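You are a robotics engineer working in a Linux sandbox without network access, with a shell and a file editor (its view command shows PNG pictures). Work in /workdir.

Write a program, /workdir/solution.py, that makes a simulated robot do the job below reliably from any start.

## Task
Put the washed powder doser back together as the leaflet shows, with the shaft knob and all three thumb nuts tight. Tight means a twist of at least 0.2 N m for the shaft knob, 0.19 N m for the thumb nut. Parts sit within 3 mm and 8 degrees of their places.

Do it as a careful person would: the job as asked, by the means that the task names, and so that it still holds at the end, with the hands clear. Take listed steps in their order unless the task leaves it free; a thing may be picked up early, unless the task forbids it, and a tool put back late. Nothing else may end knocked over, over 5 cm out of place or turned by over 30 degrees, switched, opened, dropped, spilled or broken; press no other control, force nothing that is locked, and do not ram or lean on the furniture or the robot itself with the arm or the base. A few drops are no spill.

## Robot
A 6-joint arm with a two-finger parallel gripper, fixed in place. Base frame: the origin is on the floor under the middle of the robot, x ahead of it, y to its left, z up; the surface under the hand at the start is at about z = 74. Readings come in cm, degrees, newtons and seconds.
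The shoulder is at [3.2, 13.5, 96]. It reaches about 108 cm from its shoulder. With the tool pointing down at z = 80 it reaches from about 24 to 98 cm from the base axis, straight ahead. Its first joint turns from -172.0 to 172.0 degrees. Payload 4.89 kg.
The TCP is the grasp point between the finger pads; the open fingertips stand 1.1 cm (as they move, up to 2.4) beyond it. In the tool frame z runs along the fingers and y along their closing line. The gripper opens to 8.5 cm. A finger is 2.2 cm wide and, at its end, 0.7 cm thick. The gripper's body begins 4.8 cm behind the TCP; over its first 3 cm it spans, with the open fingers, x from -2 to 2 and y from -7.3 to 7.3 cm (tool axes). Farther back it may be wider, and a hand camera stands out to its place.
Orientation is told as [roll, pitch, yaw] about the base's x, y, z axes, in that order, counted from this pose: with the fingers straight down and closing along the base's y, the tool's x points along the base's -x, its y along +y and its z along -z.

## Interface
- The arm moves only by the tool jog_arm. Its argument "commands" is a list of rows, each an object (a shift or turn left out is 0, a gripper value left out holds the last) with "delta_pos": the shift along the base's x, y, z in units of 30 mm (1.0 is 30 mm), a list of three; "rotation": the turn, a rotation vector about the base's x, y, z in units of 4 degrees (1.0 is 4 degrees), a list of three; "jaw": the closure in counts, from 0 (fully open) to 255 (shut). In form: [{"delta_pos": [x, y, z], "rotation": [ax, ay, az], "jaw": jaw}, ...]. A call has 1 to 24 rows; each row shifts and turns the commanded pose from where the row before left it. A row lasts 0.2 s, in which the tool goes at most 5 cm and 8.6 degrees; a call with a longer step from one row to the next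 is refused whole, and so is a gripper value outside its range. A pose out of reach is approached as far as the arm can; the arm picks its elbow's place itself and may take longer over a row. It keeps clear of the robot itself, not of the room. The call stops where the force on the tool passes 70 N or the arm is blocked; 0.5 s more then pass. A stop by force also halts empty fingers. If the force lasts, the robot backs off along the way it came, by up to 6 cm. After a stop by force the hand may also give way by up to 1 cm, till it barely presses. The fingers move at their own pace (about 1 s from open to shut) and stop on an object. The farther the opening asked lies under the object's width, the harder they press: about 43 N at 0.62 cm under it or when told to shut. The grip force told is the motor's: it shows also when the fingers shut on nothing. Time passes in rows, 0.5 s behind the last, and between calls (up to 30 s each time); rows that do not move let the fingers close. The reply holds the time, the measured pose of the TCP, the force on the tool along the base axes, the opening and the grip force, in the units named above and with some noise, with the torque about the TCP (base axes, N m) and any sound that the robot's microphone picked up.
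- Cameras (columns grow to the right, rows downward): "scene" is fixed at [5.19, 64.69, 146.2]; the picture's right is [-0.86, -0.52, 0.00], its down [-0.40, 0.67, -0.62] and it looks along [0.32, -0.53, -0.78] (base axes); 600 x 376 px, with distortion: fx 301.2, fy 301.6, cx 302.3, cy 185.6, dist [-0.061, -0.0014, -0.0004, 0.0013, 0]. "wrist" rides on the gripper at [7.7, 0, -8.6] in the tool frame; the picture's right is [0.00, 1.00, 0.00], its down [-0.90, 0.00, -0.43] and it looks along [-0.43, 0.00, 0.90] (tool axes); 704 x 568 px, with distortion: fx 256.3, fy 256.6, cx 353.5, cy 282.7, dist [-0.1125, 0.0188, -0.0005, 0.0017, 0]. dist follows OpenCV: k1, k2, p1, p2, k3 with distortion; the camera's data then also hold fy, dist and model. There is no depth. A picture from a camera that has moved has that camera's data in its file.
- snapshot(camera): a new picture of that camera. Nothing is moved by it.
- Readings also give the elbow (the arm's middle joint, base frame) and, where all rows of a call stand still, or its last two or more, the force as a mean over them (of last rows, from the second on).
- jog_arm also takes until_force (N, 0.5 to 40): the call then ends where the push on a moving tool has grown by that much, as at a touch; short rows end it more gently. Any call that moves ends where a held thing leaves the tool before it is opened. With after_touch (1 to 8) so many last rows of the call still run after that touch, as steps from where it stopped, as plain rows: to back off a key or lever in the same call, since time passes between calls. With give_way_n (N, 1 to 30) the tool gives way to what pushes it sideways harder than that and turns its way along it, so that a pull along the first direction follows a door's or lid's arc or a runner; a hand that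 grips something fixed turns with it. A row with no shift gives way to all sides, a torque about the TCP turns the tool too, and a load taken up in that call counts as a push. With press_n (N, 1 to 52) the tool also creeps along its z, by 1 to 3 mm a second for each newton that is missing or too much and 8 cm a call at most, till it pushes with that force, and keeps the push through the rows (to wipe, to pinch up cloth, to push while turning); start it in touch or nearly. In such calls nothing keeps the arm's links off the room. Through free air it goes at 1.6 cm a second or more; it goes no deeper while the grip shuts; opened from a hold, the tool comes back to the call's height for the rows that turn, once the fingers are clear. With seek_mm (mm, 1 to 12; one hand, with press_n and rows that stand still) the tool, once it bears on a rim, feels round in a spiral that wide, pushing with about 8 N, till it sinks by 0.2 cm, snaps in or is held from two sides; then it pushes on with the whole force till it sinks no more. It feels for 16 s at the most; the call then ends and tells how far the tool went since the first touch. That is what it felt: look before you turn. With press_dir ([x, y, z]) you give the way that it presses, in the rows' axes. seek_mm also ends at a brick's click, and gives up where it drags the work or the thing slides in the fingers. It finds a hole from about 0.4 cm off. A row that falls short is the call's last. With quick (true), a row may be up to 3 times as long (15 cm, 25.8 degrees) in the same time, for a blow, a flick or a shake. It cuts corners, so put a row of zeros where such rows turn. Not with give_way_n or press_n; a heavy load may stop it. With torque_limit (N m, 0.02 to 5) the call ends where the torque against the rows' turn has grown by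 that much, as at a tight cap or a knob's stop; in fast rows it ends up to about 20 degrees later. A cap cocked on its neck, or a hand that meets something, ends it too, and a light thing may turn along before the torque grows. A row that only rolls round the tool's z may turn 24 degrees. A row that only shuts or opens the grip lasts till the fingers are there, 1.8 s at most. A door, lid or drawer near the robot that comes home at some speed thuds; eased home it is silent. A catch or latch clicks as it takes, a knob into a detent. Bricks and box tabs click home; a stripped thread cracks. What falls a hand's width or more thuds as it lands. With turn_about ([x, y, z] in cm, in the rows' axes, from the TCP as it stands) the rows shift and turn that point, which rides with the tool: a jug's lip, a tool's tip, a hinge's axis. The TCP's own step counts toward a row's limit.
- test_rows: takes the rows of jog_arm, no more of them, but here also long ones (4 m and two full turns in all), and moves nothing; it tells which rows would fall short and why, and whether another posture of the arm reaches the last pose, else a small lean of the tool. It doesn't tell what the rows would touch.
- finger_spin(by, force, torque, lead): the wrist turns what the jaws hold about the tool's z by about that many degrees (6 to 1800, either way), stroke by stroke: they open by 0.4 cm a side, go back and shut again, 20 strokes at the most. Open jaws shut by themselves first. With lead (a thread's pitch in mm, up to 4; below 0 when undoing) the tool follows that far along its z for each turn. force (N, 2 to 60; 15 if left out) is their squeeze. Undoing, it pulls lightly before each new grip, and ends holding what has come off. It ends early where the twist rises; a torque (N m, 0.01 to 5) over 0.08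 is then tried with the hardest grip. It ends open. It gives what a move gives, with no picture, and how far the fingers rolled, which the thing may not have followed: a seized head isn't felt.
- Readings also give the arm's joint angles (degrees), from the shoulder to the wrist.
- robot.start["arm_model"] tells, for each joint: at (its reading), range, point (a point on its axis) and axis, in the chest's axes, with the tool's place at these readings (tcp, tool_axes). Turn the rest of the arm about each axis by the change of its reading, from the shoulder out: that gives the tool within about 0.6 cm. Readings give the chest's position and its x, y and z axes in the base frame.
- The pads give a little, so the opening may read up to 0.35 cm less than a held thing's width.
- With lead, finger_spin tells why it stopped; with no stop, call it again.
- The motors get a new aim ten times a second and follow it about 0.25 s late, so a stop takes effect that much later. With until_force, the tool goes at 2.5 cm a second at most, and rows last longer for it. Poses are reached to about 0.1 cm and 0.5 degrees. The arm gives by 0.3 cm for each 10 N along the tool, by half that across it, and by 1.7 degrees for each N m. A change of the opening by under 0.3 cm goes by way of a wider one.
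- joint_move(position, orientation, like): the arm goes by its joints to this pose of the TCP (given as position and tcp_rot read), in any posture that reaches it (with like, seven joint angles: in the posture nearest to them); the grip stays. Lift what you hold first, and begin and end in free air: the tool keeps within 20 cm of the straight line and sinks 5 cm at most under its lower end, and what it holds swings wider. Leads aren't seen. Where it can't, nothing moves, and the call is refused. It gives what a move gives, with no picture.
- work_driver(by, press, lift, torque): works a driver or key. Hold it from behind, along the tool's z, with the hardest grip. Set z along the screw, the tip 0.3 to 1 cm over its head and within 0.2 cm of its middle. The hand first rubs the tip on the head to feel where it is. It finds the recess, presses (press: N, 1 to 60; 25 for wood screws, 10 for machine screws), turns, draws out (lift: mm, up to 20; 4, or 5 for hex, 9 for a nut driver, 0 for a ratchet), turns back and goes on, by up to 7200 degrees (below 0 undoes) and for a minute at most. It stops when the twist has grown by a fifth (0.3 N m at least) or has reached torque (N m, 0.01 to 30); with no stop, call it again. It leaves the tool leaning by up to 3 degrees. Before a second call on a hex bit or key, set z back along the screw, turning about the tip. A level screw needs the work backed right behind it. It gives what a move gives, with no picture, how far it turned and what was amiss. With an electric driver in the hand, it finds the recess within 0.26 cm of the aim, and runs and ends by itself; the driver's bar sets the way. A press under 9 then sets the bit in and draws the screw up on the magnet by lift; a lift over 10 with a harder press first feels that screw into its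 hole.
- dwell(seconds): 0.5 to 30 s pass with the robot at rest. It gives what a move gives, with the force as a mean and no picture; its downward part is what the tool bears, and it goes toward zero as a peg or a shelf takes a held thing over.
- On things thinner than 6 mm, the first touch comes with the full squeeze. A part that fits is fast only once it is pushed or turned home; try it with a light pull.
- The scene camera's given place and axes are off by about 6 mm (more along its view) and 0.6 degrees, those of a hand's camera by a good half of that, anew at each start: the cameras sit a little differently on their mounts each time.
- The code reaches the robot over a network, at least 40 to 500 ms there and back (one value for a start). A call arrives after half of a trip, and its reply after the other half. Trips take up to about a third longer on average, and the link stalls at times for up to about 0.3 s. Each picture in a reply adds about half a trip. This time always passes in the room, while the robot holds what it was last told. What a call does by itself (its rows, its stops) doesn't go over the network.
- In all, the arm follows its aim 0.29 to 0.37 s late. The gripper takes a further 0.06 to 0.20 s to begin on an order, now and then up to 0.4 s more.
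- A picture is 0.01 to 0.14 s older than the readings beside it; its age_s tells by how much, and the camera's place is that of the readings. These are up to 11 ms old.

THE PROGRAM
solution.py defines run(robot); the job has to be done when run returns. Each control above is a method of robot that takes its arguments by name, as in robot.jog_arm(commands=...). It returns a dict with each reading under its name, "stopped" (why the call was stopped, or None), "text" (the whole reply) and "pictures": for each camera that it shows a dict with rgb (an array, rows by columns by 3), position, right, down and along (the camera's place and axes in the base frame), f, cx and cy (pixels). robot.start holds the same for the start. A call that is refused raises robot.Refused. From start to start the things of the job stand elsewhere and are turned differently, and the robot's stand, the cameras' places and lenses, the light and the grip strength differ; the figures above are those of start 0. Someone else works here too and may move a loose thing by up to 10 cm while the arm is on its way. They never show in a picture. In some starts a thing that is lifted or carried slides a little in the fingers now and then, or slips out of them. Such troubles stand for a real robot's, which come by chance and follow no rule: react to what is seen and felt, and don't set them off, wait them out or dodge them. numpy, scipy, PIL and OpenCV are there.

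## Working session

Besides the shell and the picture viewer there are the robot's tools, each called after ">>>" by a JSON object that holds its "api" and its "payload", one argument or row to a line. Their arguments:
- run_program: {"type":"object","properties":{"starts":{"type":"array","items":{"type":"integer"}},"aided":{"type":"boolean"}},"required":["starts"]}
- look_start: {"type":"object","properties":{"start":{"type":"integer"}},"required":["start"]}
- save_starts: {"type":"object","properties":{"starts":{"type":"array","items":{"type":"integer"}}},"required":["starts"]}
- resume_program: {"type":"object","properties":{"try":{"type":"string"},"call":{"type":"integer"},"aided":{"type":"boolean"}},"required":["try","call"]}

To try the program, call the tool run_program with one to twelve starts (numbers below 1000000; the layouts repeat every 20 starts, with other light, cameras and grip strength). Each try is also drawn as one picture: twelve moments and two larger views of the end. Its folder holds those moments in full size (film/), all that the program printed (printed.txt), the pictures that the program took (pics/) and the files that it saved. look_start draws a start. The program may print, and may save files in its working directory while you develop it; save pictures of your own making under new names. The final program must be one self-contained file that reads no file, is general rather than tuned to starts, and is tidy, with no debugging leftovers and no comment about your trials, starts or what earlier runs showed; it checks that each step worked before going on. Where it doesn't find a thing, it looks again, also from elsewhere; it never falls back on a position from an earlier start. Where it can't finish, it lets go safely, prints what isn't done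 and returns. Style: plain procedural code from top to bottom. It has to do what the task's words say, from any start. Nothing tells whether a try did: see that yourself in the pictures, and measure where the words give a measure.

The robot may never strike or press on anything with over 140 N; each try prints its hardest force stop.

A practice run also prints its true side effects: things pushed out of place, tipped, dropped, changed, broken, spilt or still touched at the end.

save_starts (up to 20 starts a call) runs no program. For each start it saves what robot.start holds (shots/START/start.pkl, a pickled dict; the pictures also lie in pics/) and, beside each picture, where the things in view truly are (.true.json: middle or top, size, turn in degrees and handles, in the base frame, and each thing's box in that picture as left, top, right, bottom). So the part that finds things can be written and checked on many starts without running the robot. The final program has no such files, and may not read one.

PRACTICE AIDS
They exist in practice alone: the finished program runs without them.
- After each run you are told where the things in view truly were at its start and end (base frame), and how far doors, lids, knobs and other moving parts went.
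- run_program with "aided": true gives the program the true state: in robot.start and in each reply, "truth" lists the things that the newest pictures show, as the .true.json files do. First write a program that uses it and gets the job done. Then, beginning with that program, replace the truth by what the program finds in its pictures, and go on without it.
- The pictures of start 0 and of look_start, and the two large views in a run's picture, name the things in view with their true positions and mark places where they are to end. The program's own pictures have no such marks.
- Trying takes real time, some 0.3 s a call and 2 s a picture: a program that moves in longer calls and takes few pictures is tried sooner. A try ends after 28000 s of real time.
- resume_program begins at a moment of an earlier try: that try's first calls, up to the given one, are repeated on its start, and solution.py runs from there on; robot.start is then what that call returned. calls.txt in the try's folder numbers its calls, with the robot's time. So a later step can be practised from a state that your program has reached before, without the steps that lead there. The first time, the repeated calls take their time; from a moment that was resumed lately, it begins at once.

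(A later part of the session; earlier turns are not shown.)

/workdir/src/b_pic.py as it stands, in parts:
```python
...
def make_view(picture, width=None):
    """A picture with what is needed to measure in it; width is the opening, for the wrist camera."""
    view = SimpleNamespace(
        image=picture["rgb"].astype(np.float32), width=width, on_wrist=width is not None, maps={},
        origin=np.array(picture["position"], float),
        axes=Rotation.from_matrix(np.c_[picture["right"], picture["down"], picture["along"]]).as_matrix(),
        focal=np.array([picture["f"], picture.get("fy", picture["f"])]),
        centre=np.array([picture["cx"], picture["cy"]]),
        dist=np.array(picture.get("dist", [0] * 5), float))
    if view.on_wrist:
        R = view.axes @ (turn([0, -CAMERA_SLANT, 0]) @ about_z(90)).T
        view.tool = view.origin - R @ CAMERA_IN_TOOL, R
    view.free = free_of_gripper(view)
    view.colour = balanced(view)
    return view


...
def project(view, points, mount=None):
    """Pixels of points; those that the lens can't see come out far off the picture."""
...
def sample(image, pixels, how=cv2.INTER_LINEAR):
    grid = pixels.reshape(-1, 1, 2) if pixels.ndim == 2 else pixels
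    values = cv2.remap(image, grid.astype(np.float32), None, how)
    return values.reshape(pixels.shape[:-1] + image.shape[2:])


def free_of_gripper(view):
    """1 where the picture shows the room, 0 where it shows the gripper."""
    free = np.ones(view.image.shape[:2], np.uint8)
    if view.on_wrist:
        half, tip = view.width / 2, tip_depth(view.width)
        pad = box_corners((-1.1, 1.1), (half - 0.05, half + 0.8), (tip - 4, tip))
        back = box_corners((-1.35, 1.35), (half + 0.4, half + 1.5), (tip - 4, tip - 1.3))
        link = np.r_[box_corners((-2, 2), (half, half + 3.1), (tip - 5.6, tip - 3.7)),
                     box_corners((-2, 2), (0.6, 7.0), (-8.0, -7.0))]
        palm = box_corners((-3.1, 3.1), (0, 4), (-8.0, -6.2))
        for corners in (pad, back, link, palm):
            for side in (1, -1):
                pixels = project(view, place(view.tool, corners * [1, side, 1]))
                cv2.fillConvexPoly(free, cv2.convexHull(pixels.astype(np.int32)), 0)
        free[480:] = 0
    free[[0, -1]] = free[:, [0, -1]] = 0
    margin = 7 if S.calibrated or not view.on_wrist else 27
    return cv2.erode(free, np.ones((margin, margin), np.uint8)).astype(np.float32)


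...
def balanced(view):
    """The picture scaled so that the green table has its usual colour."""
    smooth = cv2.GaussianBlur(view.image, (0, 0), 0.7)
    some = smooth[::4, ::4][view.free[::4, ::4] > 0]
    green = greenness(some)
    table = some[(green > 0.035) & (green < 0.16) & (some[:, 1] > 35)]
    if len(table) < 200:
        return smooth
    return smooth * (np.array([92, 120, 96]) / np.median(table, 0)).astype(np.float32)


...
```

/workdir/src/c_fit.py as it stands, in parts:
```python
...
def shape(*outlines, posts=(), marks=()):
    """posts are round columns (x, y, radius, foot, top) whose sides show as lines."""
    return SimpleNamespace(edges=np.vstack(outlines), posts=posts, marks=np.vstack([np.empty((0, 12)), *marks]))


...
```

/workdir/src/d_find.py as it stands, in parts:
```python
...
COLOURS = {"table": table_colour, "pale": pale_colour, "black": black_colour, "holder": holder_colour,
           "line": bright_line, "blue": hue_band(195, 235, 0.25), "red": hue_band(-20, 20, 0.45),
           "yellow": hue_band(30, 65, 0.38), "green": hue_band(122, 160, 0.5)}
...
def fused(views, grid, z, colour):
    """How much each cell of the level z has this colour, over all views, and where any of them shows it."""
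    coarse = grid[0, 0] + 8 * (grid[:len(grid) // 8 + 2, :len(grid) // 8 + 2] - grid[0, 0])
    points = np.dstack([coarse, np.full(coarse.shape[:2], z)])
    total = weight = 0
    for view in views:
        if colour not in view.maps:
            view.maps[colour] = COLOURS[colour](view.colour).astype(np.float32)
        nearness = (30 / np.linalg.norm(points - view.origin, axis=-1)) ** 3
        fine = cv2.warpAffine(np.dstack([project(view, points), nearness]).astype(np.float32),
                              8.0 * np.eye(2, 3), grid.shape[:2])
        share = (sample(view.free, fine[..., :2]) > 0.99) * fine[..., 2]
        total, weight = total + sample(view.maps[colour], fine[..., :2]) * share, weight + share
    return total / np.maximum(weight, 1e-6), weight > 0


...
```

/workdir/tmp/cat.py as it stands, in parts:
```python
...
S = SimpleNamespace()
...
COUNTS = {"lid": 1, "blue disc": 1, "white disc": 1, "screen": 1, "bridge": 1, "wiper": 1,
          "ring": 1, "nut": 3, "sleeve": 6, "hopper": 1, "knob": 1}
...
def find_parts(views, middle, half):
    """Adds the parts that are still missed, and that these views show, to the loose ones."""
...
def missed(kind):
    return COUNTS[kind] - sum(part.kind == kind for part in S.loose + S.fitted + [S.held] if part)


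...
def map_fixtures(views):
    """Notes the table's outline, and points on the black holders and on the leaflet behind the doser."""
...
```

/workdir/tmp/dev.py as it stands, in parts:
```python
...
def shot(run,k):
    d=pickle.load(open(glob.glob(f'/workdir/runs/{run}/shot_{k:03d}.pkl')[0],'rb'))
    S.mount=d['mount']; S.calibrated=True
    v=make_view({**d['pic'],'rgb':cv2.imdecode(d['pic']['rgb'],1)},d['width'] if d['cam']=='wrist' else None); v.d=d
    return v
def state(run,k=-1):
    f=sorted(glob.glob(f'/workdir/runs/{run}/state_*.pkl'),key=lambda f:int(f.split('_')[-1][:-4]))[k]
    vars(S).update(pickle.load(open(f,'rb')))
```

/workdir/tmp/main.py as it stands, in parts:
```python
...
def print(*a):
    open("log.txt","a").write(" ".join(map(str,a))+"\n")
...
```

>>> {"api": "run_program", "payload": {
  "starts": [0,1,3,5,6,10,11,14,16,19],
  "aided": true
}}

```text
start 0: the simulator could not run this start; take another

start 1: the simulator could not run this start; take another

start 3: the program ran to its end; ended at 868 s after 337 calls; force stops 0; side effects: do cup5 was dropped, not set down; do sieve was dropped, not set down; do bridge was dropped, not set down; do hopper was dropped, not set down; do cup0 was dropped, not set down; picture: runs/013_start3/film.png
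truly, at the start (base frame, cm): white dosing disc middle [69.2, -3.2, 75.3], turned 46.0 degrees; blue dosing disc middle [31.6, -28.0, 75.1], turned -137.0 degrees; dosing sleeve middle [44.5, -10.1, 76.3], turned 112.0 degrees; dosing sleeve middle [77.1, -20.3, 76.3], turned -177.0 degrees; dosing sleeve middle [83.1, -7.8, 76.3], turned -85.0 degrees; dosing sleeve middle [55.4, 3.0, 76.3], turned 110.0 degrees; dosing sleeve middle [74.2, 10.9, 76.3], turned 76.0 degrees; dosing sleeve middle [85.2, 0.9, 76.3], turned 106.0 degrees; spacer ring middle [79.0, 15.8, 74.6], turned -175.0 degrees; powder wiper middle [44.3, -38.3, 75.7], turned -118.0 degrees; hopper bridge middle [53.2, -18.5, 74.5], turned -118.0 degrees; steel hopper middle [55.6, -44.6, 79.6], turned 72.0 degrees; lump screen middle [27.7, -53.9, 75.5], turned -147.0 degrees; hopper lid middle [18.0, -40.7, 75.5], turned -123.0 degrees; shaft knob middle [94.5, 10.1, 75.1], turned -92.0 degrees; thumb nut middle [89.4, -15.3, 74.8], turned 74.0 degrees
truly, at the end (base frame, cm): white dosing disc middle [69.2, -3.2, 75.3], turned 46.0 degrees; blue dosing disc middle [31.6, -28.0, 75.1], turned -137.0 degrees; dosing sleeve middle [44.3, -14.1, 75.6], turned -132.0 degrees; dosing sleeve middle [77.1, -20.3, 76.3], turned -177.0 degrees; dosing sleeve middle [76.5, -14.0, 75.6], turned -45.0 degrees; dosing sleeve middle [55.4, 3.0, 76.3], turned 110.0 degrees; dosing sleeve middle [80.2, -5.8, 75.6], turned 131.0 degrees; spacer ring middle [72.8, -0.6, 75.6], turned 135.0 degrees; powder wiper middle [50.9, -41.0, 75.1], turned -125.0 degrees; hopper bridge middle [49.9, -15.7, 74.5], turned -130.0 degrees; lump screen middle [43.0, -47.0, 75.7], turned -148.0 degrees; hopper lid middle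 [18.0, -40.7, 75.5], turned -123.0 degrees; shaft knob middle [87.4, 1.8, 75.1], turned -105.0 degrees; thumb nut middle [106.9, -4.6, 75.1], turned 132.0 degrees; thumb nut middle [76.3, -9.0, 74.8], turned -34.0 degrees; thumb nut middle [80.0, 2.7, 74.8], turned -103.0 degrees

start 5: the simulator could not run this start; take another

start 6: the program ran to its end; ended at 868 s after 336 calls; force stops 0; side effects: do hopper was dropped, not set down; do cup4 was dropped, not set down; do sieve was dropped, not set down; do cup0 was dropped, not set down; do cup3 was dropped, not set down; do upper was dropped, not set down; picture: runs/013_start6/film.png
truly, at the start (base frame, cm): white dosing disc middle [57.3, -1.6, 75.3], turned -128.0 degrees; blue dosing disc middle [27.6, -29.8, 75.1], turned -145.0 degrees; dosing sleeve middle [71.6, 17.5, 76.3], turned -10.0 degrees; dosing sleeve middle [71.8, -4.0, 76.3], turned -53.0 degrees; dosing sleeve middle [83.0, 13.9, 76.3], turned -111.0 degrees; dosing sleeve middle [75.2, -15.8, 76.3], turned 8.0 degrees; dosing sleeve middle [85.7, -11.4, 76.3], turned -134.0 degrees; dosing sleeve middle [81.8, -5.6, 76.3], turned 24.0 degrees; spacer ring middle [73.4, 8.2, 74.6], turned -88.0 degrees; powder wiper middle [12.3, -52.0, 75.1], turned 103.0 degrees; hopper bridge middle [44.7, -14.2, 74.5], turned -25.0 degrees; steel hopper middle [55.6, -45.0, 79.6], turned -39.0 degrees; lump screen middle [25.9, -62.3, 75.5], turned 101.0 degrees; hopper lid middle [15.9, -39.5, 75.5], turned 47.0 degrees; shaft knob middle [65.5, -15.4, 75.1], turned -179.0 degrees; thumb nut middle [44.2, 1.7, 74.8], turned 14.0 degrees
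truly, at the end (base frame, cm): white dosing disc middle [57.3, -1.6, 75.3], turned -128.0 degrees; blue dosing disc middle [28.5, -29.8, 75.1], turned -144.0 degrees; dosing sleeve middle [71.5, 5.2, 76.3], turned -26.0 degrees; dosing sleeve middle [71.8, -4.0, 76.3], turned -53.0 degrees; dosing sleeve middle [83.0, 13.9, 76.3], turned -111.0 degrees; dosing sleeve middle [70.9, -16.4, 75.6], turned -179.0 degrees; dosing sleeve middle [90.6, -9.6, 75.6], turned -62.0 degrees; dosing sleeve middle [80.5, -5.1, 76.3], turned 25.0 degrees; spacer ring middle [106.4, -2.9, 74.6], turned 77.0 degrees; powder wiper middle [20.1, -61.9, 75.1], turned -132.0 degrees; hopper bridge middle [44.7, -14.2, 74.5], turned -25.0 degrees; steel hopper middle [54.4, -45.3, 79.6], turned -38.0 degrees; lump screen middle [48.2, -69.5, 75.5], turned 91.0 degrees; hopper lid middle [15.9, -39.5, 75.5], turned 47.0 degrees; shaft knob middle [78.2, -7.7, 75.1], turned -82.0 degrees; thumb nut middle [46.4, -3.6, 74.8], turned 32.0 degrees

start 10: the program ran to its end; ended at 880 s after 315 calls; force stops 0; side effects: do cup0 was dropped, not set down; do lid was dropped, not set down; do hopper was dropped, not set down; do cup2 was dropped, not set down; do sieve was dropped, not set down; picture: runs/013_start10/film.png
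truly, at the start (base frame, cm): white dosing disc middle [58.5, 7.6, 75.3], turned 50.0 degrees; blue dosing disc middle [27.4, -26.0, 75.1], turned 142.0 degrees; dosing sleeve middle [72.5, 18.6, 76.3], turned -114.0 degrees; dosing sleeve middle [91.9, 2.0, 76.3], turned 105.0 degrees; dosing sleeve middle [87.6, 15.1, 76.3], turned -44.0 degrees; dosing sleeve middle [68.5, -33.8, 76.3], turned 170.0 degrees; dosing sleeve middle [74.0, 8.5, 76.3], turned 20.0 degrees; dosing sleeve middle [86.3, 6.5, 76.3], turned 77.0 degrees; spacer ring middle [82.3, -7.3, 74.6], turned 111.0 degrees; powder wiper middle [41.2, -8.8, 75.1], turned -127.0 degrees; hopper bridge middle [49.7, -16.0, 74.5], turned -123.0 degrees; steel hopper middle [54.1, -49.3, 79.6], turned -4.0 degrees; lump screen middle [23.5, -45.3, 75.5], turned -112.0 degrees; hopper lid middle [15.0, -35.8, 75.5], turned -135.0 degrees; shaft knob middle [78.9, 15.4, 75.1], turned 113.0 degrees; thumb nut middle [78.6, 23.4, 74.8], turned -23.0 degrees
truly, at the end (base frame, cm): white dosing disc middle [58.5, 7.6, 75.3], turned 50.0 degrees; blue dosing disc middle [27.4, -26.0, 75.1], turned 142.0 degrees; dosing sleeve middle [64.9, -3.0, 76.3], turned -145.0 degrees; dosing sleeve middle [91.9, 2.0, 76.3], turned 105.0 degrees; dosing sleeve middle [91.8, -2.7, 75.6], turned 153.0 degrees; dosing sleeve middle [68.5, -33.8, 76.3], turned 170.0 degrees; dosing sleeve middle [74.0, 8.5, 76.3], turned 20.0 degrees; dosing sleeve middle [82.0, 10.9, 76.3], turned 77.0 degrees; spacer ring middle [76.8, -11.5, 74.6], turned 102.0 degrees; powder wiper middle [57.5, -4.5, 75.8], turned -148.0 degrees; hopper bridge middle [49.7, -16.0, 74.5], turned -123.0 degrees; steel hopper middle [87.0, -44.5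, 77.6], turned 95.0 degrees; lump screen middle [24.2, -45.2, 75.5], turned -111.0 degrees; hopper lid middle [30.7, -37.5, 75.5], turned -118.0 degrees; shaft knob middle [68.1, -3.9, 75.6], turned 101.0 degrees; thumb nut middle [75.9, 4.1, 74.8], turned -46.0 degrees

start 11: the simulator could not run this start; take another

start 14: the simulator could not run this start; take another

start 16: the program ran to its end; ended at 791 s after 300 calls; force stops 0; side effects: do cup0 on the floor; do cup0 was dropped, not set down; do upper was dropped, not set down; do cup1 was dropped, not set down; do cup4 was dropped, not set down; do hopper was dropped, not set down; picture: runs/013_start16/film.png
truly, at the start (base frame, cm): white dosing disc middle [63.3, 3.1, 75.3], turned -21.0 degrees; blue dosing disc middle [34.4, -30.7, 75.1], turned -146.0 degrees; dosing sleeve middle [43.6, -6.7, 76.3], turned 46.0 degrees; dosing sleeve middle [84.0, 8.1, 76.3], turned 31.0 degrees; dosing sleeve middle [75.0, 20.5, 76.3], turned -172.0 degrees; dosing sleeve middle [71.7, -12.0, 76.3], turned 27.0 degrees; dosing sleeve middle [86.9, -7.1, 76.3], turned 156.0 degrees; dosing sleeve middle [80.4, 0.2, 76.3], turned -179.0 degrees; spacer ring middle [88.5, 4.2, 74.6], turned 46.0 degrees; powder wiper middle [39.1, -14.2, 75.1], turned 13.0 degrees; hopper bridge middle [49.5, -15.2, 74.5], turned -136.0 degrees; steel hopper middle [59.6, -50.3, 79.6], turned -94.0 degrees; lump screen middle [27.8, -62.5, 75.5], turned -8.0 degrees; hopper lid middle [15.8, -39.2, 75.5], turned -134.0 degrees; shaft knob middle [77.2, 10.1, 75.1], turned 12.0 degrees; thumb nut middle [77.9, -11.2, 74.8], turned 50.0 degrees
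truly, at the end (base frame, cm): white dosing disc middle [63.9, 0.1, 75.3], turned -21.0 degrees; blue dosing disc middle [42.6, -29.4, 77.3], turned -115.0 degrees; dosing sleeve middle [73.7, -9.1, 76.3], turned 24.0 degrees; dosing sleeve middle [75.0, 20.5, 76.3], turned -172.0 degrees; dosing sleeve middle [71.7, -12.0, 76.3], turned 27.0 degrees; dosing sleeve middle [83.9, -7.8, 76.3], turned 140.0 degrees; dosing sleeve middle [80.4, 0.2, 76.3], turned -179.0 degrees; spacer ring middle [88.8, 4.0, 74.6], turned 32.0 degrees; powder wiper middle [35.9, -20.1, 74.9], turned -33.0 degrees; hopper bridge middle [49.5, -15.3, 74.5], turned -136.0 degrees; steel hopper middle [66.1, -43.8, 77.6], turned -32.0 degrees; lump screen middle [27.8, -62.5, 75.5], turned -8.0 degrees; hopper lid middle [15.8, -39.2, 75.5], turned -134.0 degrees; shaft knob middle [73.0, -3.2, 75.1], turned -7.0 degrees; thumb nut middle [74.7, -16.7, 75.2], turned 6.0 degrees; thumb nut middle [83.3, 6.0, 74.8], turned -8.0 degrees

start 19: the program ran to its end; ended at 884 s after 335 calls; force stops 0; side effects: do cup3 was dropped, not set down; do cup1 was dropped, not set down; do cup0 was dropped, not set down; do lid was dropped, not set down; do bridge was dropped, not set down; do hopper was dropped, not set down; picture: runs/013_start19/film.png
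truly, at the start (base frame, cm): white dosing disc middle [54.4, -8.5, 75.3], turned -135.0 degrees; blue dosing disc middle [23.3, -40.5, 75.1], turned 48.0 degrees; dosing sleeve middle [70.8, 5.6, 76.3], turned -65.0 degrees; dosing sleeve middle [65.3, -47.5, 76.3], turned -119.0 degrees; dosing sleeve middle [78.3, -20.9, 76.3], turned 109.0 degrees; dosing sleeve middle [74.4, -9.8, 76.3], turned 118.0 degrees; dosing sleeve middle [64.8, -22.6, 76.3], turned 105.0 degrees; dosing sleeve middle [72.5, -3.3, 76.3], turned 44.0 degrees; spacer ring middle [78.7, -6.1, 74.6], turned -142.0 degrees; powder wiper middle [14.9, -51.2, 75.1], turned -32.0 degrees; hopper bridge middle [39.5, -24.0, 74.5], turned -145.0 degrees; steel hopper middle [55.2, -55.5, 79.6], turned 105.0 degrees; lump screen middle [23.8, -73.5, 75.5], turned 151.0 degrees; hopper lid middle [4.0, -54.8, 75.5], turned 162.0 degrees; shaft knob middle [65.1, 12.7, 75.1], turned -62.0 degrees; thumb nut middle [31.0, -22.1, 74.8], turned -129.0 degrees
truly, at the end (base frame, cm): white dosing disc middle [54.4, -8.5, 75.3], turned -135.0 degrees; blue dosing disc middle [23.2, -40.5, 75.1], turned 48.0 degrees; dosing sleeve middle [58.4, -22.8, 75.6], turned -132.0 degrees; dosing sleeve middle [65.3, -42.6, 75.6], turned -57.0 degrees; dosing sleeve middle [78.3, -20.9, 76.3], turned 109.0 degrees; dosing sleeve middle [62.5, -18.0, 75.6], turned 89.0 degrees; dosing sleeve middle [64.8, -22.8, 76.3], turned 110.0 degrees; dosing sleeve middle [72.5, -3.3, 76.3], turned 44.0 degrees; spacer ring middle [68.4, -19.4, 74.6], turned -152.0 degrees; powder wiper middle [31.8, -44.1, 75.8], turned 92.0 degrees; hopper bridge middle [35.8, -13.5, 74.5], turned -145.0 degrees; steel hopper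 middle [61.7, -51.1, 77.7], turned -45.0 degrees; lump screen middle [23.8, -73.5, 75.5], turned 151.0 degrees; hopper lid middle [24.2, -54.0, 75.5], turned 170.0 degrees; shaft knob middle [63.0, -30.3, 75.1], turned 15.0 degrees; thumb nut middle [38.3, -18.0, 74.8], turned -116.0 degrees
```

```bash
cd /workdir; ls -d runs/013*; du -sh runs/013*; for r in runs/013*; do echo == $r; cat $r/printed.txt; grep -h "CASE\|HITCH\|LOSTF\|EXC\|missed" $r/log.txt | sed "s/'name': '[a-z ]*', //; s/'//g" | cut -c1-210; done
```

```text
runs/013_start0
runs/013_start1
runs/013_start10
runs/013_start11
runs/013_start14
runs/013_start16
runs/013_start19
runs/013_start3
runs/013_start5
runs/013_start6
15M	runs/013_start0
16M	runs/013_start1
121M	runs/013_start10
15M	runs/013_start11
16M	runs/013_start14
113M	runs/013_start16
132M	runs/013_start19
128M	runs/013_start3
15M	runs/013_start5
131M	runs/013_start6
== runs/013_start0
== runs/013_start1
== runs/013_start10
[29 t66 p14] missed {}
[55 t142 p23] CASE {kind: sleeve, first: 18, focus: [64.0, -9.0, 74.0], call: 55, t: {centre: [65.0, -3.0, 76.3], size: [3.2, 3.2, 4.6], yaw: -146.0, tilt: 0, foot_top_z: [74.0, 78.6]}}
[81 t219 p32] CASE {kind: nut, first: 27, focus: [74.5, -0.5, 74.0], call: 81, t: {centre: [76.0, 3.8, 74.8], size: [2.5, 2.4, 1.6], yaw: -45.0, tilt: 0, foot_top_z: [74.0, 75.6]}}
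[107 t294 p41] CASE {kind: knob, first: 36, focus: [67.6, -7.3, 74.0], call: 107, t: {centre: [68.1, -3.9, 75.6], size: [3.4, 3.2, 2.2], yaw: 101.0, tilt: 73, foot_top_z: [73.7, 77.4]}}
[133 t373 p50] CASE {kind: ring, first: 45, focus: [72.6, -14.3, 74.0], call: 133, t: {centre: [76.8, -11.5, 74.6], size: [3.2, 3.0, 1.2], yaw: 102.0, tilt: 0, foot_top_z: [74.0, 75.2]}}
[165 t468 p61] CASE {kind: wiper, first: 56, focus: [48.3, -13.4, 74.0], call: 165, t: {centre: [57.5, -4.5, 75.8], size: [8.7, 2.2, 2.4], yaw: -148.0, tilt: 94, foot_top_z: [74.0, 77.5]}}
[191 t542 p70] CASE {kind: sleeve, first: 65, focus: [72.8, -5.3, 74.0], call: 191, t: {centre: [91.8, -2.7, 75.6], size: [3.2, 3.2, 4.6], yaw: 153.0, tilt: 90, foot_top_z: [73.3, 77.9]}}
[210 t593 p76] LOSTFORGOOD nut
[216 t607 p78] HITCH it isnt where it was
[236 t656 p84] LOSTFORGOOD nut
[262 t727 p93] CASE {kind: hopper, first: 88, focus: [56.6, -32.4, 74.0], call: 262, t: {centre: [87.0, -44.5, 77.6], size: [9.2, 9.2, 11.3], yaw: 95.0, tilt: 67, foot_top_z: [71.2, 84.0]}}
[289 t804 p102] CASE {kind: np.str_(lid), first: 97, focus: [35.5, -36.8, 74.0], call: 289, t: {centre: [30.7, -37.5, 75.5], size: [9.4, 9.4, 3.1], yaw: -118.0, tilt: 0, foot_top_z: [74.0, 77.1]}}
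[315 t878 p111] CASE {kind: np.str_(screen), first: 106, focus: [29.7, -44.1, 74.0], call: 315, t: {centre: [24.2, -45.2, 75.5], size: [8.4, 8.4, 3.0], yaw: -111.0, tilt: 0, foot_top_z: [74.0, 77.0]}}
== runs/013_start11
== runs/013_start14
== runs/013_start16
[29 t62 p14] missed {}
[57 t140 p23] CASE {kind: sleeve, first: 18, focus: [48.2, -12.0, 74.0], call: 57, t: {centre: [-92.4, 116.8, 1.6], size: [3.2, 3.2, 4.6], yaw: -92.0, tilt: 90, foot_top_z: [-0.6, 3.8]}}
[77 t193 p29] LOSTFORGOOD nut
[103 t264 p38] CASE {kind: knob, first: 33, focus: [70.8, -6.9, 74.0], call: 103, t: {centre: [73.0, -3.2, 75.1], size: [3.4, 3.2, 2.2], yaw: -7.0, tilt: 0, foot_top_z: [74.0, 76.2]}}
[115 t295 p41] HITCH the arm was stopped in row 5: the held thing left the tool; the commanded pose is now the measured one
[147 t381 p52] CASE {kind: wiper, first: 47, focus: [43.8, -18.1, 74.0], call: 147, t: {centre: [36.0, -20.2, 74.9], size: [8.7, 2.2, 2.4], yaw: -34.0, tilt: 51, foot_top_z: [73.3, 76.5]}}
[173 t454 p61] CASE {kind: sleeve, first: 56, focus: [81.5, -11.5, 74.0], call: 173, t: {centre: [83.9, -7.8, 76.3], size: [3.2, 3.2, 4.6], yaw: 140.0, tilt: 0, foot_top_z: [74.0, 78.6]}}
[199 t524 p70] CASE {kind: nut, first: 65, focus: [70.2, -19.2, 74.0], call: 199, t: {centre: [74.7, -16.7, 75.2], size: [2.5, 2.4, 1.6], yaw: 6.0, tilt: 90, foot_top_z: [73.5, 76.9]}}
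[225 t596 p79] CASE {kind: sleeve, first: 74, focus: [71.1, -13.8, 74.0], call: 225, t: {centre: [73.7, -9.1, 76.3], size: [3.2, 3.2, 4.6], yaw: 24.0, tilt: 0, foot_top_z: [74.0, 78.6]}}
[244 t642 p85] LOSTFORGOOD nut
[270 t713 p94] CASE {kind: hopper, first: 89, focus: [60.5, -36.6, 74.0], call: 270, t: {centre: [66.1, -43.8, 77.6], size: [9.2, 9.2, 11.3], yaw: -32.0, tilt: 67, foot_top_z: [69.8, 85.5]}}
[296 t780 p103] CASE {kind: np.str_(blue disc), first: 98, focus: [48.6, -29.0, 74.0], call: 296, t: {centre: [42.6, -29.4, 77.3], size: [14.4, 14.4, 2.2], yaw: -115.0, tilt: 18, foot_top_z: [73.3, 81.3]}}
[299 t788 p104] HITCH it isnt where it was
== runs/013_start19
[29 t61 p14] missed {}
[55 t132 p23] CASE {kind: sleeve, first: 18, focus: [58.0, -42.0, 74.0], call: 55, t: {centre: [67.2, -46.1, 75.6], size: [3.2, 3.2, 4.6], yaw: -55.0, tilt: 90, foot_top_z: [73.6, 77.6]}}
[74 t181 p29] LOSTFORGOOD nut
[100 t252 p38] CASE {kind: knob, first: 33, focus: [60.6, -25.0, 74.0], call: 100, t: {centre: [63.0, -30.3, 75.1], size: [3.4, 3.2, 2.2], yaw: 15.0, tilt: 0, foot_top_z: [74.0, 76.2]}}
[126 t326 p47] CASE {kind: ring, first: 42, focus: [65.3, -22.1, 74.0], call: 126, t: {centre: [68.4, -19.4, 74.6], size: [3.2, 3.0, 1.2], yaw: -152.0, tilt: 0, foot_top_z: [74.0, 75.2]}}
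[158 t419 p58] CASE {kind: wiper, first: 53, focus: [41.8, -44.8, 74.0], call: 158, t: {centre: [31.8, -44.1, 75.8], size: [8.7, 2.2, 2.4], yaw: 91.0, tilt: 129, foot_top_z: [74.0, 77.7]}}
[184 t493 p67] CASE {kind: sleeve, first: 62, focus: [59.6, -29.6, 74.0], call: 184, t: {centre: [58.4, -22.8, 75.6], size: [3.2, 3.2, 4.6], yaw: -132.0, tilt: 90, foot_top_z: [73.5, 77.7]}}
[211 t564 p76] CASE {kind: nut, first: 71, focus: [39.0, -28.1, 74.0], call: 211, t: {centre: [29.4, -17.2, 75.2], size: [2.5, 2.4, 1.6], yaw: 0.0, tilt: 90, foot_top_z: [73.6, 76.7]}}
[237 t634 p85] CASE {kind: sleeve, first: 80, focus: [63.2, -24.1, 74.0], call: 237, t: {centre: [62.5, -18.0, 75.6], size: [3.2, 3.2, 4.6], yaw: 89.0, tilt: 90, foot_top_z: [73.9, 77.3]}}
[256 t679 p91] LOSTFORGOOD nut
[282 t747 p100] CASE {kind: hopper, first: 95, focus: [51.8, -49.3, 74.0], call: 282, t: {centre: [61.7, -51.1, 77.7], size: [9.2, 9.2, 11.3], yaw: -45.0, tilt: 67, foot_top_z: [69.8, 85.6]}}
[309 t818 p109] CASE {kind: np.str_(lid), first: 104, focus: [32.6, -51.1, 74.0], call: 309, t: {centre: [24.2, -54.0, 75.5], size: [9.4, 9.4, 3.1], yaw: 170.0, tilt: 0, foot_top_z: [74.0, 77.1]}}
[335 t883 p118] CASE {kind: np.str_(bridge), first: 113, focus: [42.3, -27.2, 74.0], call: 335, t: {centre: [35.8, -13.5, 74.5], size: [23.2, 4.4, 1.0], yaw: -145.0, tilt: 180, foot_top_z: [74.0, 75.0]}}
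== runs/013_start3
[29 t60 p14] missed {}
[55 t129 p23] CASE {kind: sleeve, first: 18, focus: [75.5, -11.6, 74.0], call: 55, t: {centre: [80.2, -5.8, 75.6], size: [3.2, 3.2, 4.6], yaw: 131.0, tilt: 90, foot_top_z: [73.4, 77.8]}}
[81 t202 p32] CASE {kind: nut, first: 27, focus: [79.3, -20.0, 74.0], call: 81, t: {centre: [106.9, -4.6, 75.1], size: [2.5, 2.4, 1.6], yaw: 132.0, tilt: 50, foot_top_z: [73.4, 76.8]}}
[107 t272 p41] CASE {kind: knob, first: 36, focus: [84.1, -2.4, 74.0], call: 107, t: {centre: [87.4, 1.8, 75.1], size: [3.4, 3.2, 2.2], yaw: -105.0, tilt: 0, foot_top_z: [74.0, 76.2]}}
[133 t344 p50] CASE {kind: ring, first: 45, focus: [71.0, -5.7, 74.0], call: 133, t: {centre: [72.8, -0.6, 75.6], size: [3.2, 3.0, 1.2], yaw: 135.0, tilt: 0, foot_top_z: [75.0, 76.2]}}
[166 t434 p61] CASE {kind: wiper, first: 56, focus: [49.0, -35.1, 74.0], call: 166, t: {centre: [50.4, -41.3, 75.1], size: [8.7, 2.2, 2.4], yaw: -126.0, tilt: 90, foot_top_z: [74.0, 76.2]}}
[192 t503 p70] CASE {kind: sleeve, first: 65, focus: [51.2, -16.3, 74.0], call: 192, t: {centre: [48.5, -13.6, 75.6], size: [3.2, 3.2, 4.6], yaw: 43.0, tilt: 90, foot_top_z: [73.3, 77.9]}}
[211 t547 p76] LOSTFORGOOD nut
[237 t618 p85] CASE {kind: sleeve, first: 80, focus: [68.0, -22.7, 74.0], call: 237, t: {centre: [76.5, -14.0, 75.6], size: [3.2, 3.2, 4.6], yaw: -45.0, tilt: 90, foot_top_z: [73.3, 77.9]}}
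[256 t664 p91] LOSTFORGOOD nut
[282 t730 p100] CASE {kind: hopper, first: 95, focus: [56.4, -39.1, 74.0], call: 282, t: {centre: [38.1, -79.8, 77.7], size: [9.2, 9.2, 11.3], yaw: 147.0, tilt: 67, foot_top_z: [69.9, 85.5]}}
[308 t800 p109] CASE {kind: np.str_(screen), first: 104, focus: [49.0, -42.9, 74.0], call: 308, t: {centre: [43.0, -47.0, 75.7], size: [8.4, 8.4, 3.0], yaw: -148.0, tilt: 3, foot_top_z: [73.9, 77.5]}}
[337 t868 p118] CASE {kind: np.str_(bridge), first: 113, focus: [56.5, -21.0, 74.0], call: 337, t: {centre: [49.9, -15.7, 74.5], size: [23.2, 4.4, 1.0], yaw: -130.0, tilt: 0, foot_top_z: [74.0, 75.0]}}
== runs/013_start5
== runs/013_start6
[29 t58 p14] missed {}
[55 t127 p23] CASE {kind: sleeve, first: 18, focus: [63.8, -23.1, 74.0], call: 55, t: {centre: [72.5, -16.3, 75.6], size: [3.2, 3.2, 4.6], yaw: -173.0, tilt: 90, foot_top_z: [73.4, 77.8]}}
[74 t174 p29] LOSTFORGOOD nut
[101 t246 p38] CASE {kind: knob, first: 33, focus: [63.0, -18.2, 74.0], call: 101, t: {centre: [78.2, -7.7, 75.1], size: [3.4, 3.2, 2.2], yaw: -82.0, tilt: 180, foot_top_z: [74.0, 76.2]}}
[127 t317 p47] CASE {kind: ring, first: 42, focus: [69.4, 0.2, 74.0], call: 127, t: {centre: [72.9, 5.0, 75.5], size: [3.2, 3.0, 1.2], yaw: 174.0, tilt: 90, foot_top_z: [73.5, 77.5]}}
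[159 t407 p58] CASE {kind: wiper, first: 53, focus: [23.4, -52.0, 74.0], call: 159, t: {centre: [20.1, -61.9, 75.1], size: [8.7, 2.2, 2.4], yaw: -132.0, tilt: 90, foot_top_z: [74.0, 76.2]}}
[186 t482 p67] CASE {kind: sleeve, first: 62, focus: [77.5, -15.6, 74.0], call: 186, t: {centre: [90.6, -9.6, 75.6], size: [3.2, 3.2, 4.6], yaw: -62.0, tilt: 90, foot_top_z: [73.5, 77.8]}}
[205 t526 p73] LOSTFORGOOD nut
[231 t594 p82] CASE {kind: sleeve, first: 77, focus: [70.0, 0.5, 74.0], call: 231, t: {centre: [71.5, 5.2, 76.3], size: [3.2, 3.2, 4.6], yaw: -26.0, tilt: 0, foot_top_z: [74.0, 78.6]}}
[257 t663 p91] CASE {kind: nut, first: 86, focus: [48.4, -8.6, 74.0], call: 257, t: {centre: [46.4, -3.6, 74.8], size: [2.5, 2.4, 1.6], yaw: 32.0, tilt: 0, foot_top_z: [74.0, 75.6]}}
[284 t731 p100] CASE {kind: hopper, first: 95, focus: [53.1, -41.8, 74.0], call: 284, t: {centre: [54.4, -45.3, 79.6], size: [9.2, 9.2, 11.3], yaw: -38.0, tilt: 0, foot_top_z: [74.0, 85.3]}}
[310 t799 p109] CASE {kind: np.str_(blue disc), first: 104, focus: [34.5, -29.2, 74.0], call: 310, t: {centre: [28.5, -29.8, 75.1], size: [14.4, 14.4, 2.2], yaw: -144.0, tilt: 0, foot_top_z: [74.0, 76.2]}}
[336 t867 p118] CASE {kind: np.str_(screen), first: 113, focus: [38.1, -54.2, 74.0], call: 336, t: {centre: [48.2, -69.5, 75.5], size: [8.4, 8.4, 3.0], yaw: 91.0, tilt: 0, foot_top_z: [74.0, 77.0]}}
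```

```bash
cd /workdir; ls -la --time-style=full-iso runs/013_start0 | head -30; tail -3 runs/013_start0/log.txt; tail -2 runs/013_start0/calls.txt; ls -la --time-style=full-iso runs/013_start3 | sed -n '18,26p;128,140p'; free -m; cat /sys/fs/cgroup/memory.max /sys/fs/cgroup/memory.peak /sys/fs/cgroup/memory.events 2>/dev/null; df -h /workdir | tail -1
```

```text
total 7332
drwxr-xr-x  4 agent agent   4096 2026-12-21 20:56:18.217267421 +0000 .
drwxr-xr-x 40 agent agent   4096 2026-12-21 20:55:40.533267421 +0000 ..
drwxr-xr-x  2 agent agent   4096 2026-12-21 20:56:18.149267421 +0000 .link
-rw-r--r--  1 agent agent   1053 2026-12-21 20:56:19.593267421 +0000 log.txt
drwxr-xr-x  2 agent agent   4096 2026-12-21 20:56:18.137267421 +0000 pics
-rw-r--r--  1 agent agent      0 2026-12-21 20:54:37.077872768 +0000 printed.txt
-rw-r--r--  1 agent agent 540792 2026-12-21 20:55:01.435945748 +0000 shot_001.pkl
-rw-r--r--  1 agent agent 510617 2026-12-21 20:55:11.601267421 +0000 shot_002.pkl
-rw-r--r--  1 agent agent 476311 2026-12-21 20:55:15.475592333 +0000 shot_003.pkl
-rw-r--r--  1 agent agent 515481 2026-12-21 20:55:20.225775196 +0000 shot_004.pkl
-rw-r--r--  1 agent agent 507379 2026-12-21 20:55:24.062802569 +0000 shot_005.pkl
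-rw-r--r--  1 agent agent 525410 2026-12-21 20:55:29.883462077 +0000 shot_006.pkl
-rw-r--r--  1 agent agent 493079 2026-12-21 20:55:35.479055580 +0000 shot_007.pkl
-rw-r--r--  1 agent agent 523800 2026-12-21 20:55:40.949267421 +0000 shot_008.pkl
-rw-r--r--  1 agent agent 548731 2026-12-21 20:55:46.787267653 +0000 shot_009.pkl
-rw-r--r--  1 agent agent 532005 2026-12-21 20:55:54.685267421 +0000 shot_010.pkl
-rw-r--r--  1 agent agent 570305 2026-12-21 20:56:00.533267421 +0000 shot_011.pkl
-rw-r--r--  1 agent agent 548875 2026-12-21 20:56:07.189267421 +0000 shot_012.pkl
-rw-r--r--  1 agent agent 536555 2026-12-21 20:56:12.697267421 +0000 shot_013.pkl
-rw-r--r--  1 agent agent 543054 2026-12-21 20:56:18.229267421 +0000 shot_014.pkl
-rw-r--r--  1 agent agent  78827 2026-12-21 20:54:36.194039713 +0000 solution.py
-rw-r--r--  1 agent agent   7749 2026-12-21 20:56:18.229267421 +0000 trace.txt
[26 t53 p12] steady [ 0.07 -0.04  0.02 -0.05 -0.08 -0.24] [8. 8. 8.]
[28 t57 p13] steady [-0.02  0.03  0.01 -0.13  0.06 -0.1 ] [8. 8. 8.]
[29 t57 p14] base [54. 25. 74.] 0.06 [-0.048  0.306  0.447 -0.144  0.048 -0.289] 0.8
-rw-r--r--  1 agent agent  544291 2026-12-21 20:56:27.073267421 +0000 shot_009.pkl
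-rw-r--r--  1 agent agent  519339 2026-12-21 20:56:35.205267421 +0000 shot_010.pkl
-rw-r--r--  1 agent agent  554334 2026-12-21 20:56:41.101267421 +0000 shot_011.pkl
-rw-r--r--  1 agent agent  536399 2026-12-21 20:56:47.101267421 +0000 shot_012.pkl
-rw-r--r--  1 agent agent  529090 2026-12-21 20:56:52.581267421 +0000 shot_013.pkl
-rw-r--r--  1 agent agent  547410 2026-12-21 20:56:59.365267421 +0000 shot_014.pkl
-rw-r--r--  1 agent agent  554422 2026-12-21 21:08:04.197832290 +0000 shot_015.pkl
-rw-r--r--  1 agent agent  518222 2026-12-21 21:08:08.972994191 +0000 shot_016.pkl
-rw-r--r--  1 agent agent  492086 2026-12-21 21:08:21.045770537 +0000 shot_017.pkl
-rw-r--r--  1 agent agent   78827 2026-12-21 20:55:07.668338274 +0000 solution.py
-rw-r--r--  1 agent agent  567604 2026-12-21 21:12:06.712763682 +0000 state_120.pkl
-rw-r--r--  1 agent agent  567618 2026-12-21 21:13:57.167425938 +0000 state_153.pkl
-rw-r--r--  1 agent agent  567609 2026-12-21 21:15:24.437267421 +0000 state_179.pkl
-rw-r--r--  1 agent agent  567612 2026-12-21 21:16:44.207205458 +0000 state_205.pkl
-rw-r--r--  1 agent agent  567432 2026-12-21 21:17:43.328178911 +0000 state_224.pkl
-rw-r--r--  1 agent agent  567435 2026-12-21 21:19:03.054326191 +0000 state_250.pkl
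-rw-r--r--  1 agent agent  567228 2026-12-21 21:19:59.880664722 +0000 state_269.pkl
-rw-r--r--  1 agent agent  567392 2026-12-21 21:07:49.401267421 +0000 state_29.pkl
-rw-r--r--  1 agent agent  567231 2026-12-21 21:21:10.535794809 +0000 state_295.pkl
-rw-r--r--  1 agent agent  567234 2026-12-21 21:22:39.375801847 +0000 state_324.pkl
-rw-r--r--  1 agent agent  567587 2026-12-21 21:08:30.134328919 +0000 state_42.pkl
-rw-r--r--  1 agent agent  567597 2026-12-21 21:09:35.124475119 +0000 state_68.pkl
               total        used        free      shared  buff/cache   available
Mem:            3987         391        3288          13         567        3595
Swap:              0           0           0
/dev/vda        252G  3.4G   78G   5% /tail: cannot open 'runs/013_start0/calls.txt' for reading: No such file or directory
```

```bash
cd /workdir; cat > tmp/t17.py <<'P'
exec(open('/workdir/tmp/dev.py').read())
import resource
def rss(): return resource.getrusage(resource.RUSAGE_SELF).ru_maxrss//1024
run=sys.argv[1]; state(run,0); want=[(p.kind,p.pose) for p in S.loose]; S.loose=[]; mount=S.mount
print('start',rss())
views=[shot(run,k) for k in range(1,15)]; S.mount=mount
for v in views: v.d=None
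print('views',rss()); t0=time.time()
find_parts(views,S.base[0],66); print('parts',rss(),round(time.time()-t0,1),{k:missed(k) for k in COUNTS if missed(k)}); t0=time.time()
map_fixtures(views); print('fixtures',rss(),round(time.time()-t0,1),len(S.fixtures))
print(max(min(np.linalg.norm(p.pose[0]-q[1][0]) for q in want if q[0]==p.kind) for p in S.loose))
P
OMP_NUM_THREADS=1 python3 tmp/t17.py 013_start3; dmesg 2>/dev/null | grep -i "out of memory" | tail -3; grep -n "view.free\|view.colour\|view.image\|view.maps" src/*.py
```

```text
start 80
views 251
parts 520 24.6 {}
fixtures 520 1.3 23315
0.006918827428859749
src/b_pic.py:15:    view.free = free_of_gripper(view)
src/b_pic.py:16:    view.colour = balanced(view)
src/b_pic.py:59:    free = np.ones(view.image.shape[:2], np.uint8)
src/b_pic.py:83:    smooth = cv2.GaussianBlur(view.image, (0, 0), 0.7)
src/b_pic.py:84:    some = smooth[::4, ::4][view.free[::4, ::4] > 0]
src/b_pic.py:101:    return sample(view.colour, pixels), sample(view.free, pixels) > 0.99
src/c_fit.py:108:    seen = sample(view.free, pixels) > 0.99
src/c_fit.py:117:    colour = (sample(view.image, line + side, cv2.INTER_CUBIC) + sample(view.image, line - side, cv2.INTER_CUBIC)) / 2
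src/d_find.py:47:    rows, columns = view.free.shape
src/d_find.py:48:    pixels, free = 8.0 * np.stack(np.meshgrid(range(columns // 8 + 2), range(rows // 8 + 2)), -1), view.free
src/d_find.py:62:        if colour not in view.maps:
src/d_find.py:63:            view.maps[colour] = COLOURS[colour](view.colour).astype(np.float32)
src/d_find.py:67:        share = (sample(view.free, fine[..., :2]) > 0.99) * fine[..., 2]
src/d_find.py:68:        total, weight = total + sample(view.maps[colour], fine[..., :2]) * share, weight + share
src/d_find.py:140:    shown = [view for view in views if sample(view.free, project(view, point[None]))[0] > 0.99]
src/z_run.py:33:        view.free = free_of_gripper(view)
```

```bash
cd /workdir; python3 - <<'P'
s=open('src/b_pic.py').read()
s=s.replace('image=picture["rgb"].astype(np.float32), width','image=np.array(picture["rgb"][:480], np.uint8), width')
s=s.replace('''    return values.reshape(pixels.shape[:-1] + image.shape[2:])
''','''    return values.reshape(pixels.shape[:-1] + image.shape[2:]).astype(np.float32)


def sees(view, pixels):
    return sample(view.free, pixels) > 252
''')
s=s.replace('''    """1 where the picture shows the room, 0 where it shows the gripper."""
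    free = np.ones(view.image.shape[:2], np.uint8)
''','''    """255 where the picture shows the room, 0 where it shows the gripper."""
    free = np.full(view.image.shape[:2], 255, np.uint8)
''')
s=s.replace("        free[480:] = 0\n","")
s=s.replace("np.ones((margin, margin), np.uint8)).astype(np.float32)","np.ones((margin, margin), np.uint8))")
s=s.replace("smooth = cv2.GaussianBlur(view.image, (0, 0), 0.7)","smooth = cv2.GaussianBlur(view.image.astype(np.float32), (0, 0), 0.7)")
s=s.replace('''    if len(table) < 200:
        return smooth
    return smooth * (np.array([92, 120, 96]) / np.median(table, 0)).astype(np.float32)
''','''    gain = np.array([92, 120, 96]) / np.median(table, 0) if len(table) > 200 else 1
    return np.clip(smooth * np.float32(gain) + 0.5, 0, 255).astype(np.uint8)
''')
s=s.replace("sample(view.colour, pixels), sample(view.free, pixels) > 0.99","sample(view.colour, pixels), sees(view, pixels)")
open('src/b_pic.py','w').write(s)
s=open('src/c_fit.py').read()
s=s.replace("seen = sample(view.free, pixels) > 0.99","seen = sees(view, pixels)")
open('src/c_fit.py','w').write(s)
s=open('src/d_find.py').read()
s=s.replace("view.maps[colour] = COLOURS[colour](view.colour).astype(np.float32)","view.maps[colour] = (255 * COLOURS[colour](view.colour.astype(np.float32))).astype(np.uint8)")
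s=s.replace("share = (sample(view.free, fine[..., :2]) > 0.99) * fine[..., 2]","share = sees(view, fine[..., :2]) * fine[..., 2]")
s=s.replace("return total / np.maximum(weight, 1e-6), weight > 0","return total / np.maximum(255 * weight, 1e-6), weight > 0")
s=s.replace("if sample(view.free, project(view, point[None]))[0] > 0.99]","if sees(view, project(view, point[None]))[0]]")
open('src/d_find.py','w').write(s)
P
OMP_NUM_THREADS=1 python3 tmp/t17.py 013_start3; OMP_NUM_THREADS=1 python3 -m cProfile -s cumtime tmp/t17.py 013_start6 | head -40 | cut -c1-140
```

```text
start 80
views 141
parts 251 24.4 {}
fixtures 251 1.2 23300
0.007052592498406591
start 83
views 143
parts 257 22.8 {}
fixtures 257 1.1 23648
0.004790815872030549
         1010366 function calls (995774 primitive calls) in 24.769 seconds

   Ordered by: cumulative time

   ncalls  tottime  percall  cumtime  percall filename:lineno(function)
    379/1    0.007    0.000   24.771   24.771 {built-in method builtins.exec}
        1    0.000    0.000   24.771   24.771 t17.py:1(<module>)
        1    0.001    0.001   22.780   22.780 cat.py:583(find_parts)
       11    0.004    0.000   20.819    1.893 cat.py:545(spot)
        9    0.011    0.001   17.675    1.964 cat.py:503(spot_round)
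      164    0.113    0.001   14.628    0.089 cat.py:206(mean_under)
      328    0.005    0.000   14.503    0.044 cat.py:202(spread)
      328   14.461    0.044   14.461    0.044 {filter2D}
       30    0.561    0.019    5.804    0.193 cat.py:470(fused)
       11    0.001    0.000    3.402    0.309 cat.py:495(on_green)
        1    0.010    0.010    2.620    2.620 cat.py:517(spot_bridge)
     3132    0.029    0.000    2.580    0.001 cat.py:143(sample)
       18    0.001    0.000    1.805    0.100 cat.py:562(measure)
       34    0.076    0.002    1.774    0.052 cat.py:378(fit)
    11601    1.661    0.000    1.661    0.000 {method 'astype' of 'numpy.ndarray' objects}
    14161    1.538    0.000    1.538    0.000 {method 'reduce' of 'numpy.ufunc' objects}
       56    0.003    0.000    1.304    0.023 __init__.py:1(<module>)
     1352    0.040    0.000    1.286    0.001 cat.py:149(sees)
        1    0.049    0.049    1.098    1.098 cat.py:825(map_fixtures)
     3132    1.061    0.000    1.061    0.000 {remap}
     6840    0.512    0.000    0.844    0.000 cat.py:119(project)
      476    0.805    0.002    0.805    0.002 {warpAffine}
      680    0.101    0.000    0.635    0.001 cat.py:331(visible_edges)
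     3808    0.174    0.000    0.559    0.000 _linalg.py:2623(norm)
        9    0.001    0.000    0.529    0.059 fromnumeric.py:968(sort)
        1    0.004    0.004    0.520    0.520 cat.py:532(spot_wiper)
     1004    0.036    0.000    0.506    0.001 cat.py:387(misses)
    470/7    0.003    0.000    0.497    0.071 <frozen importlib._bootstrap>:1349(_find_and_load)
    469/7    0.002    0.000    0.497    0.071 <frozen importlib._bootstrap>:1304(_find_and_load_unlocked)
    449/8    0.002    0.000    0.495    0.062 <frozen importlib._bootstrap>:911(_load_unlocked)
```

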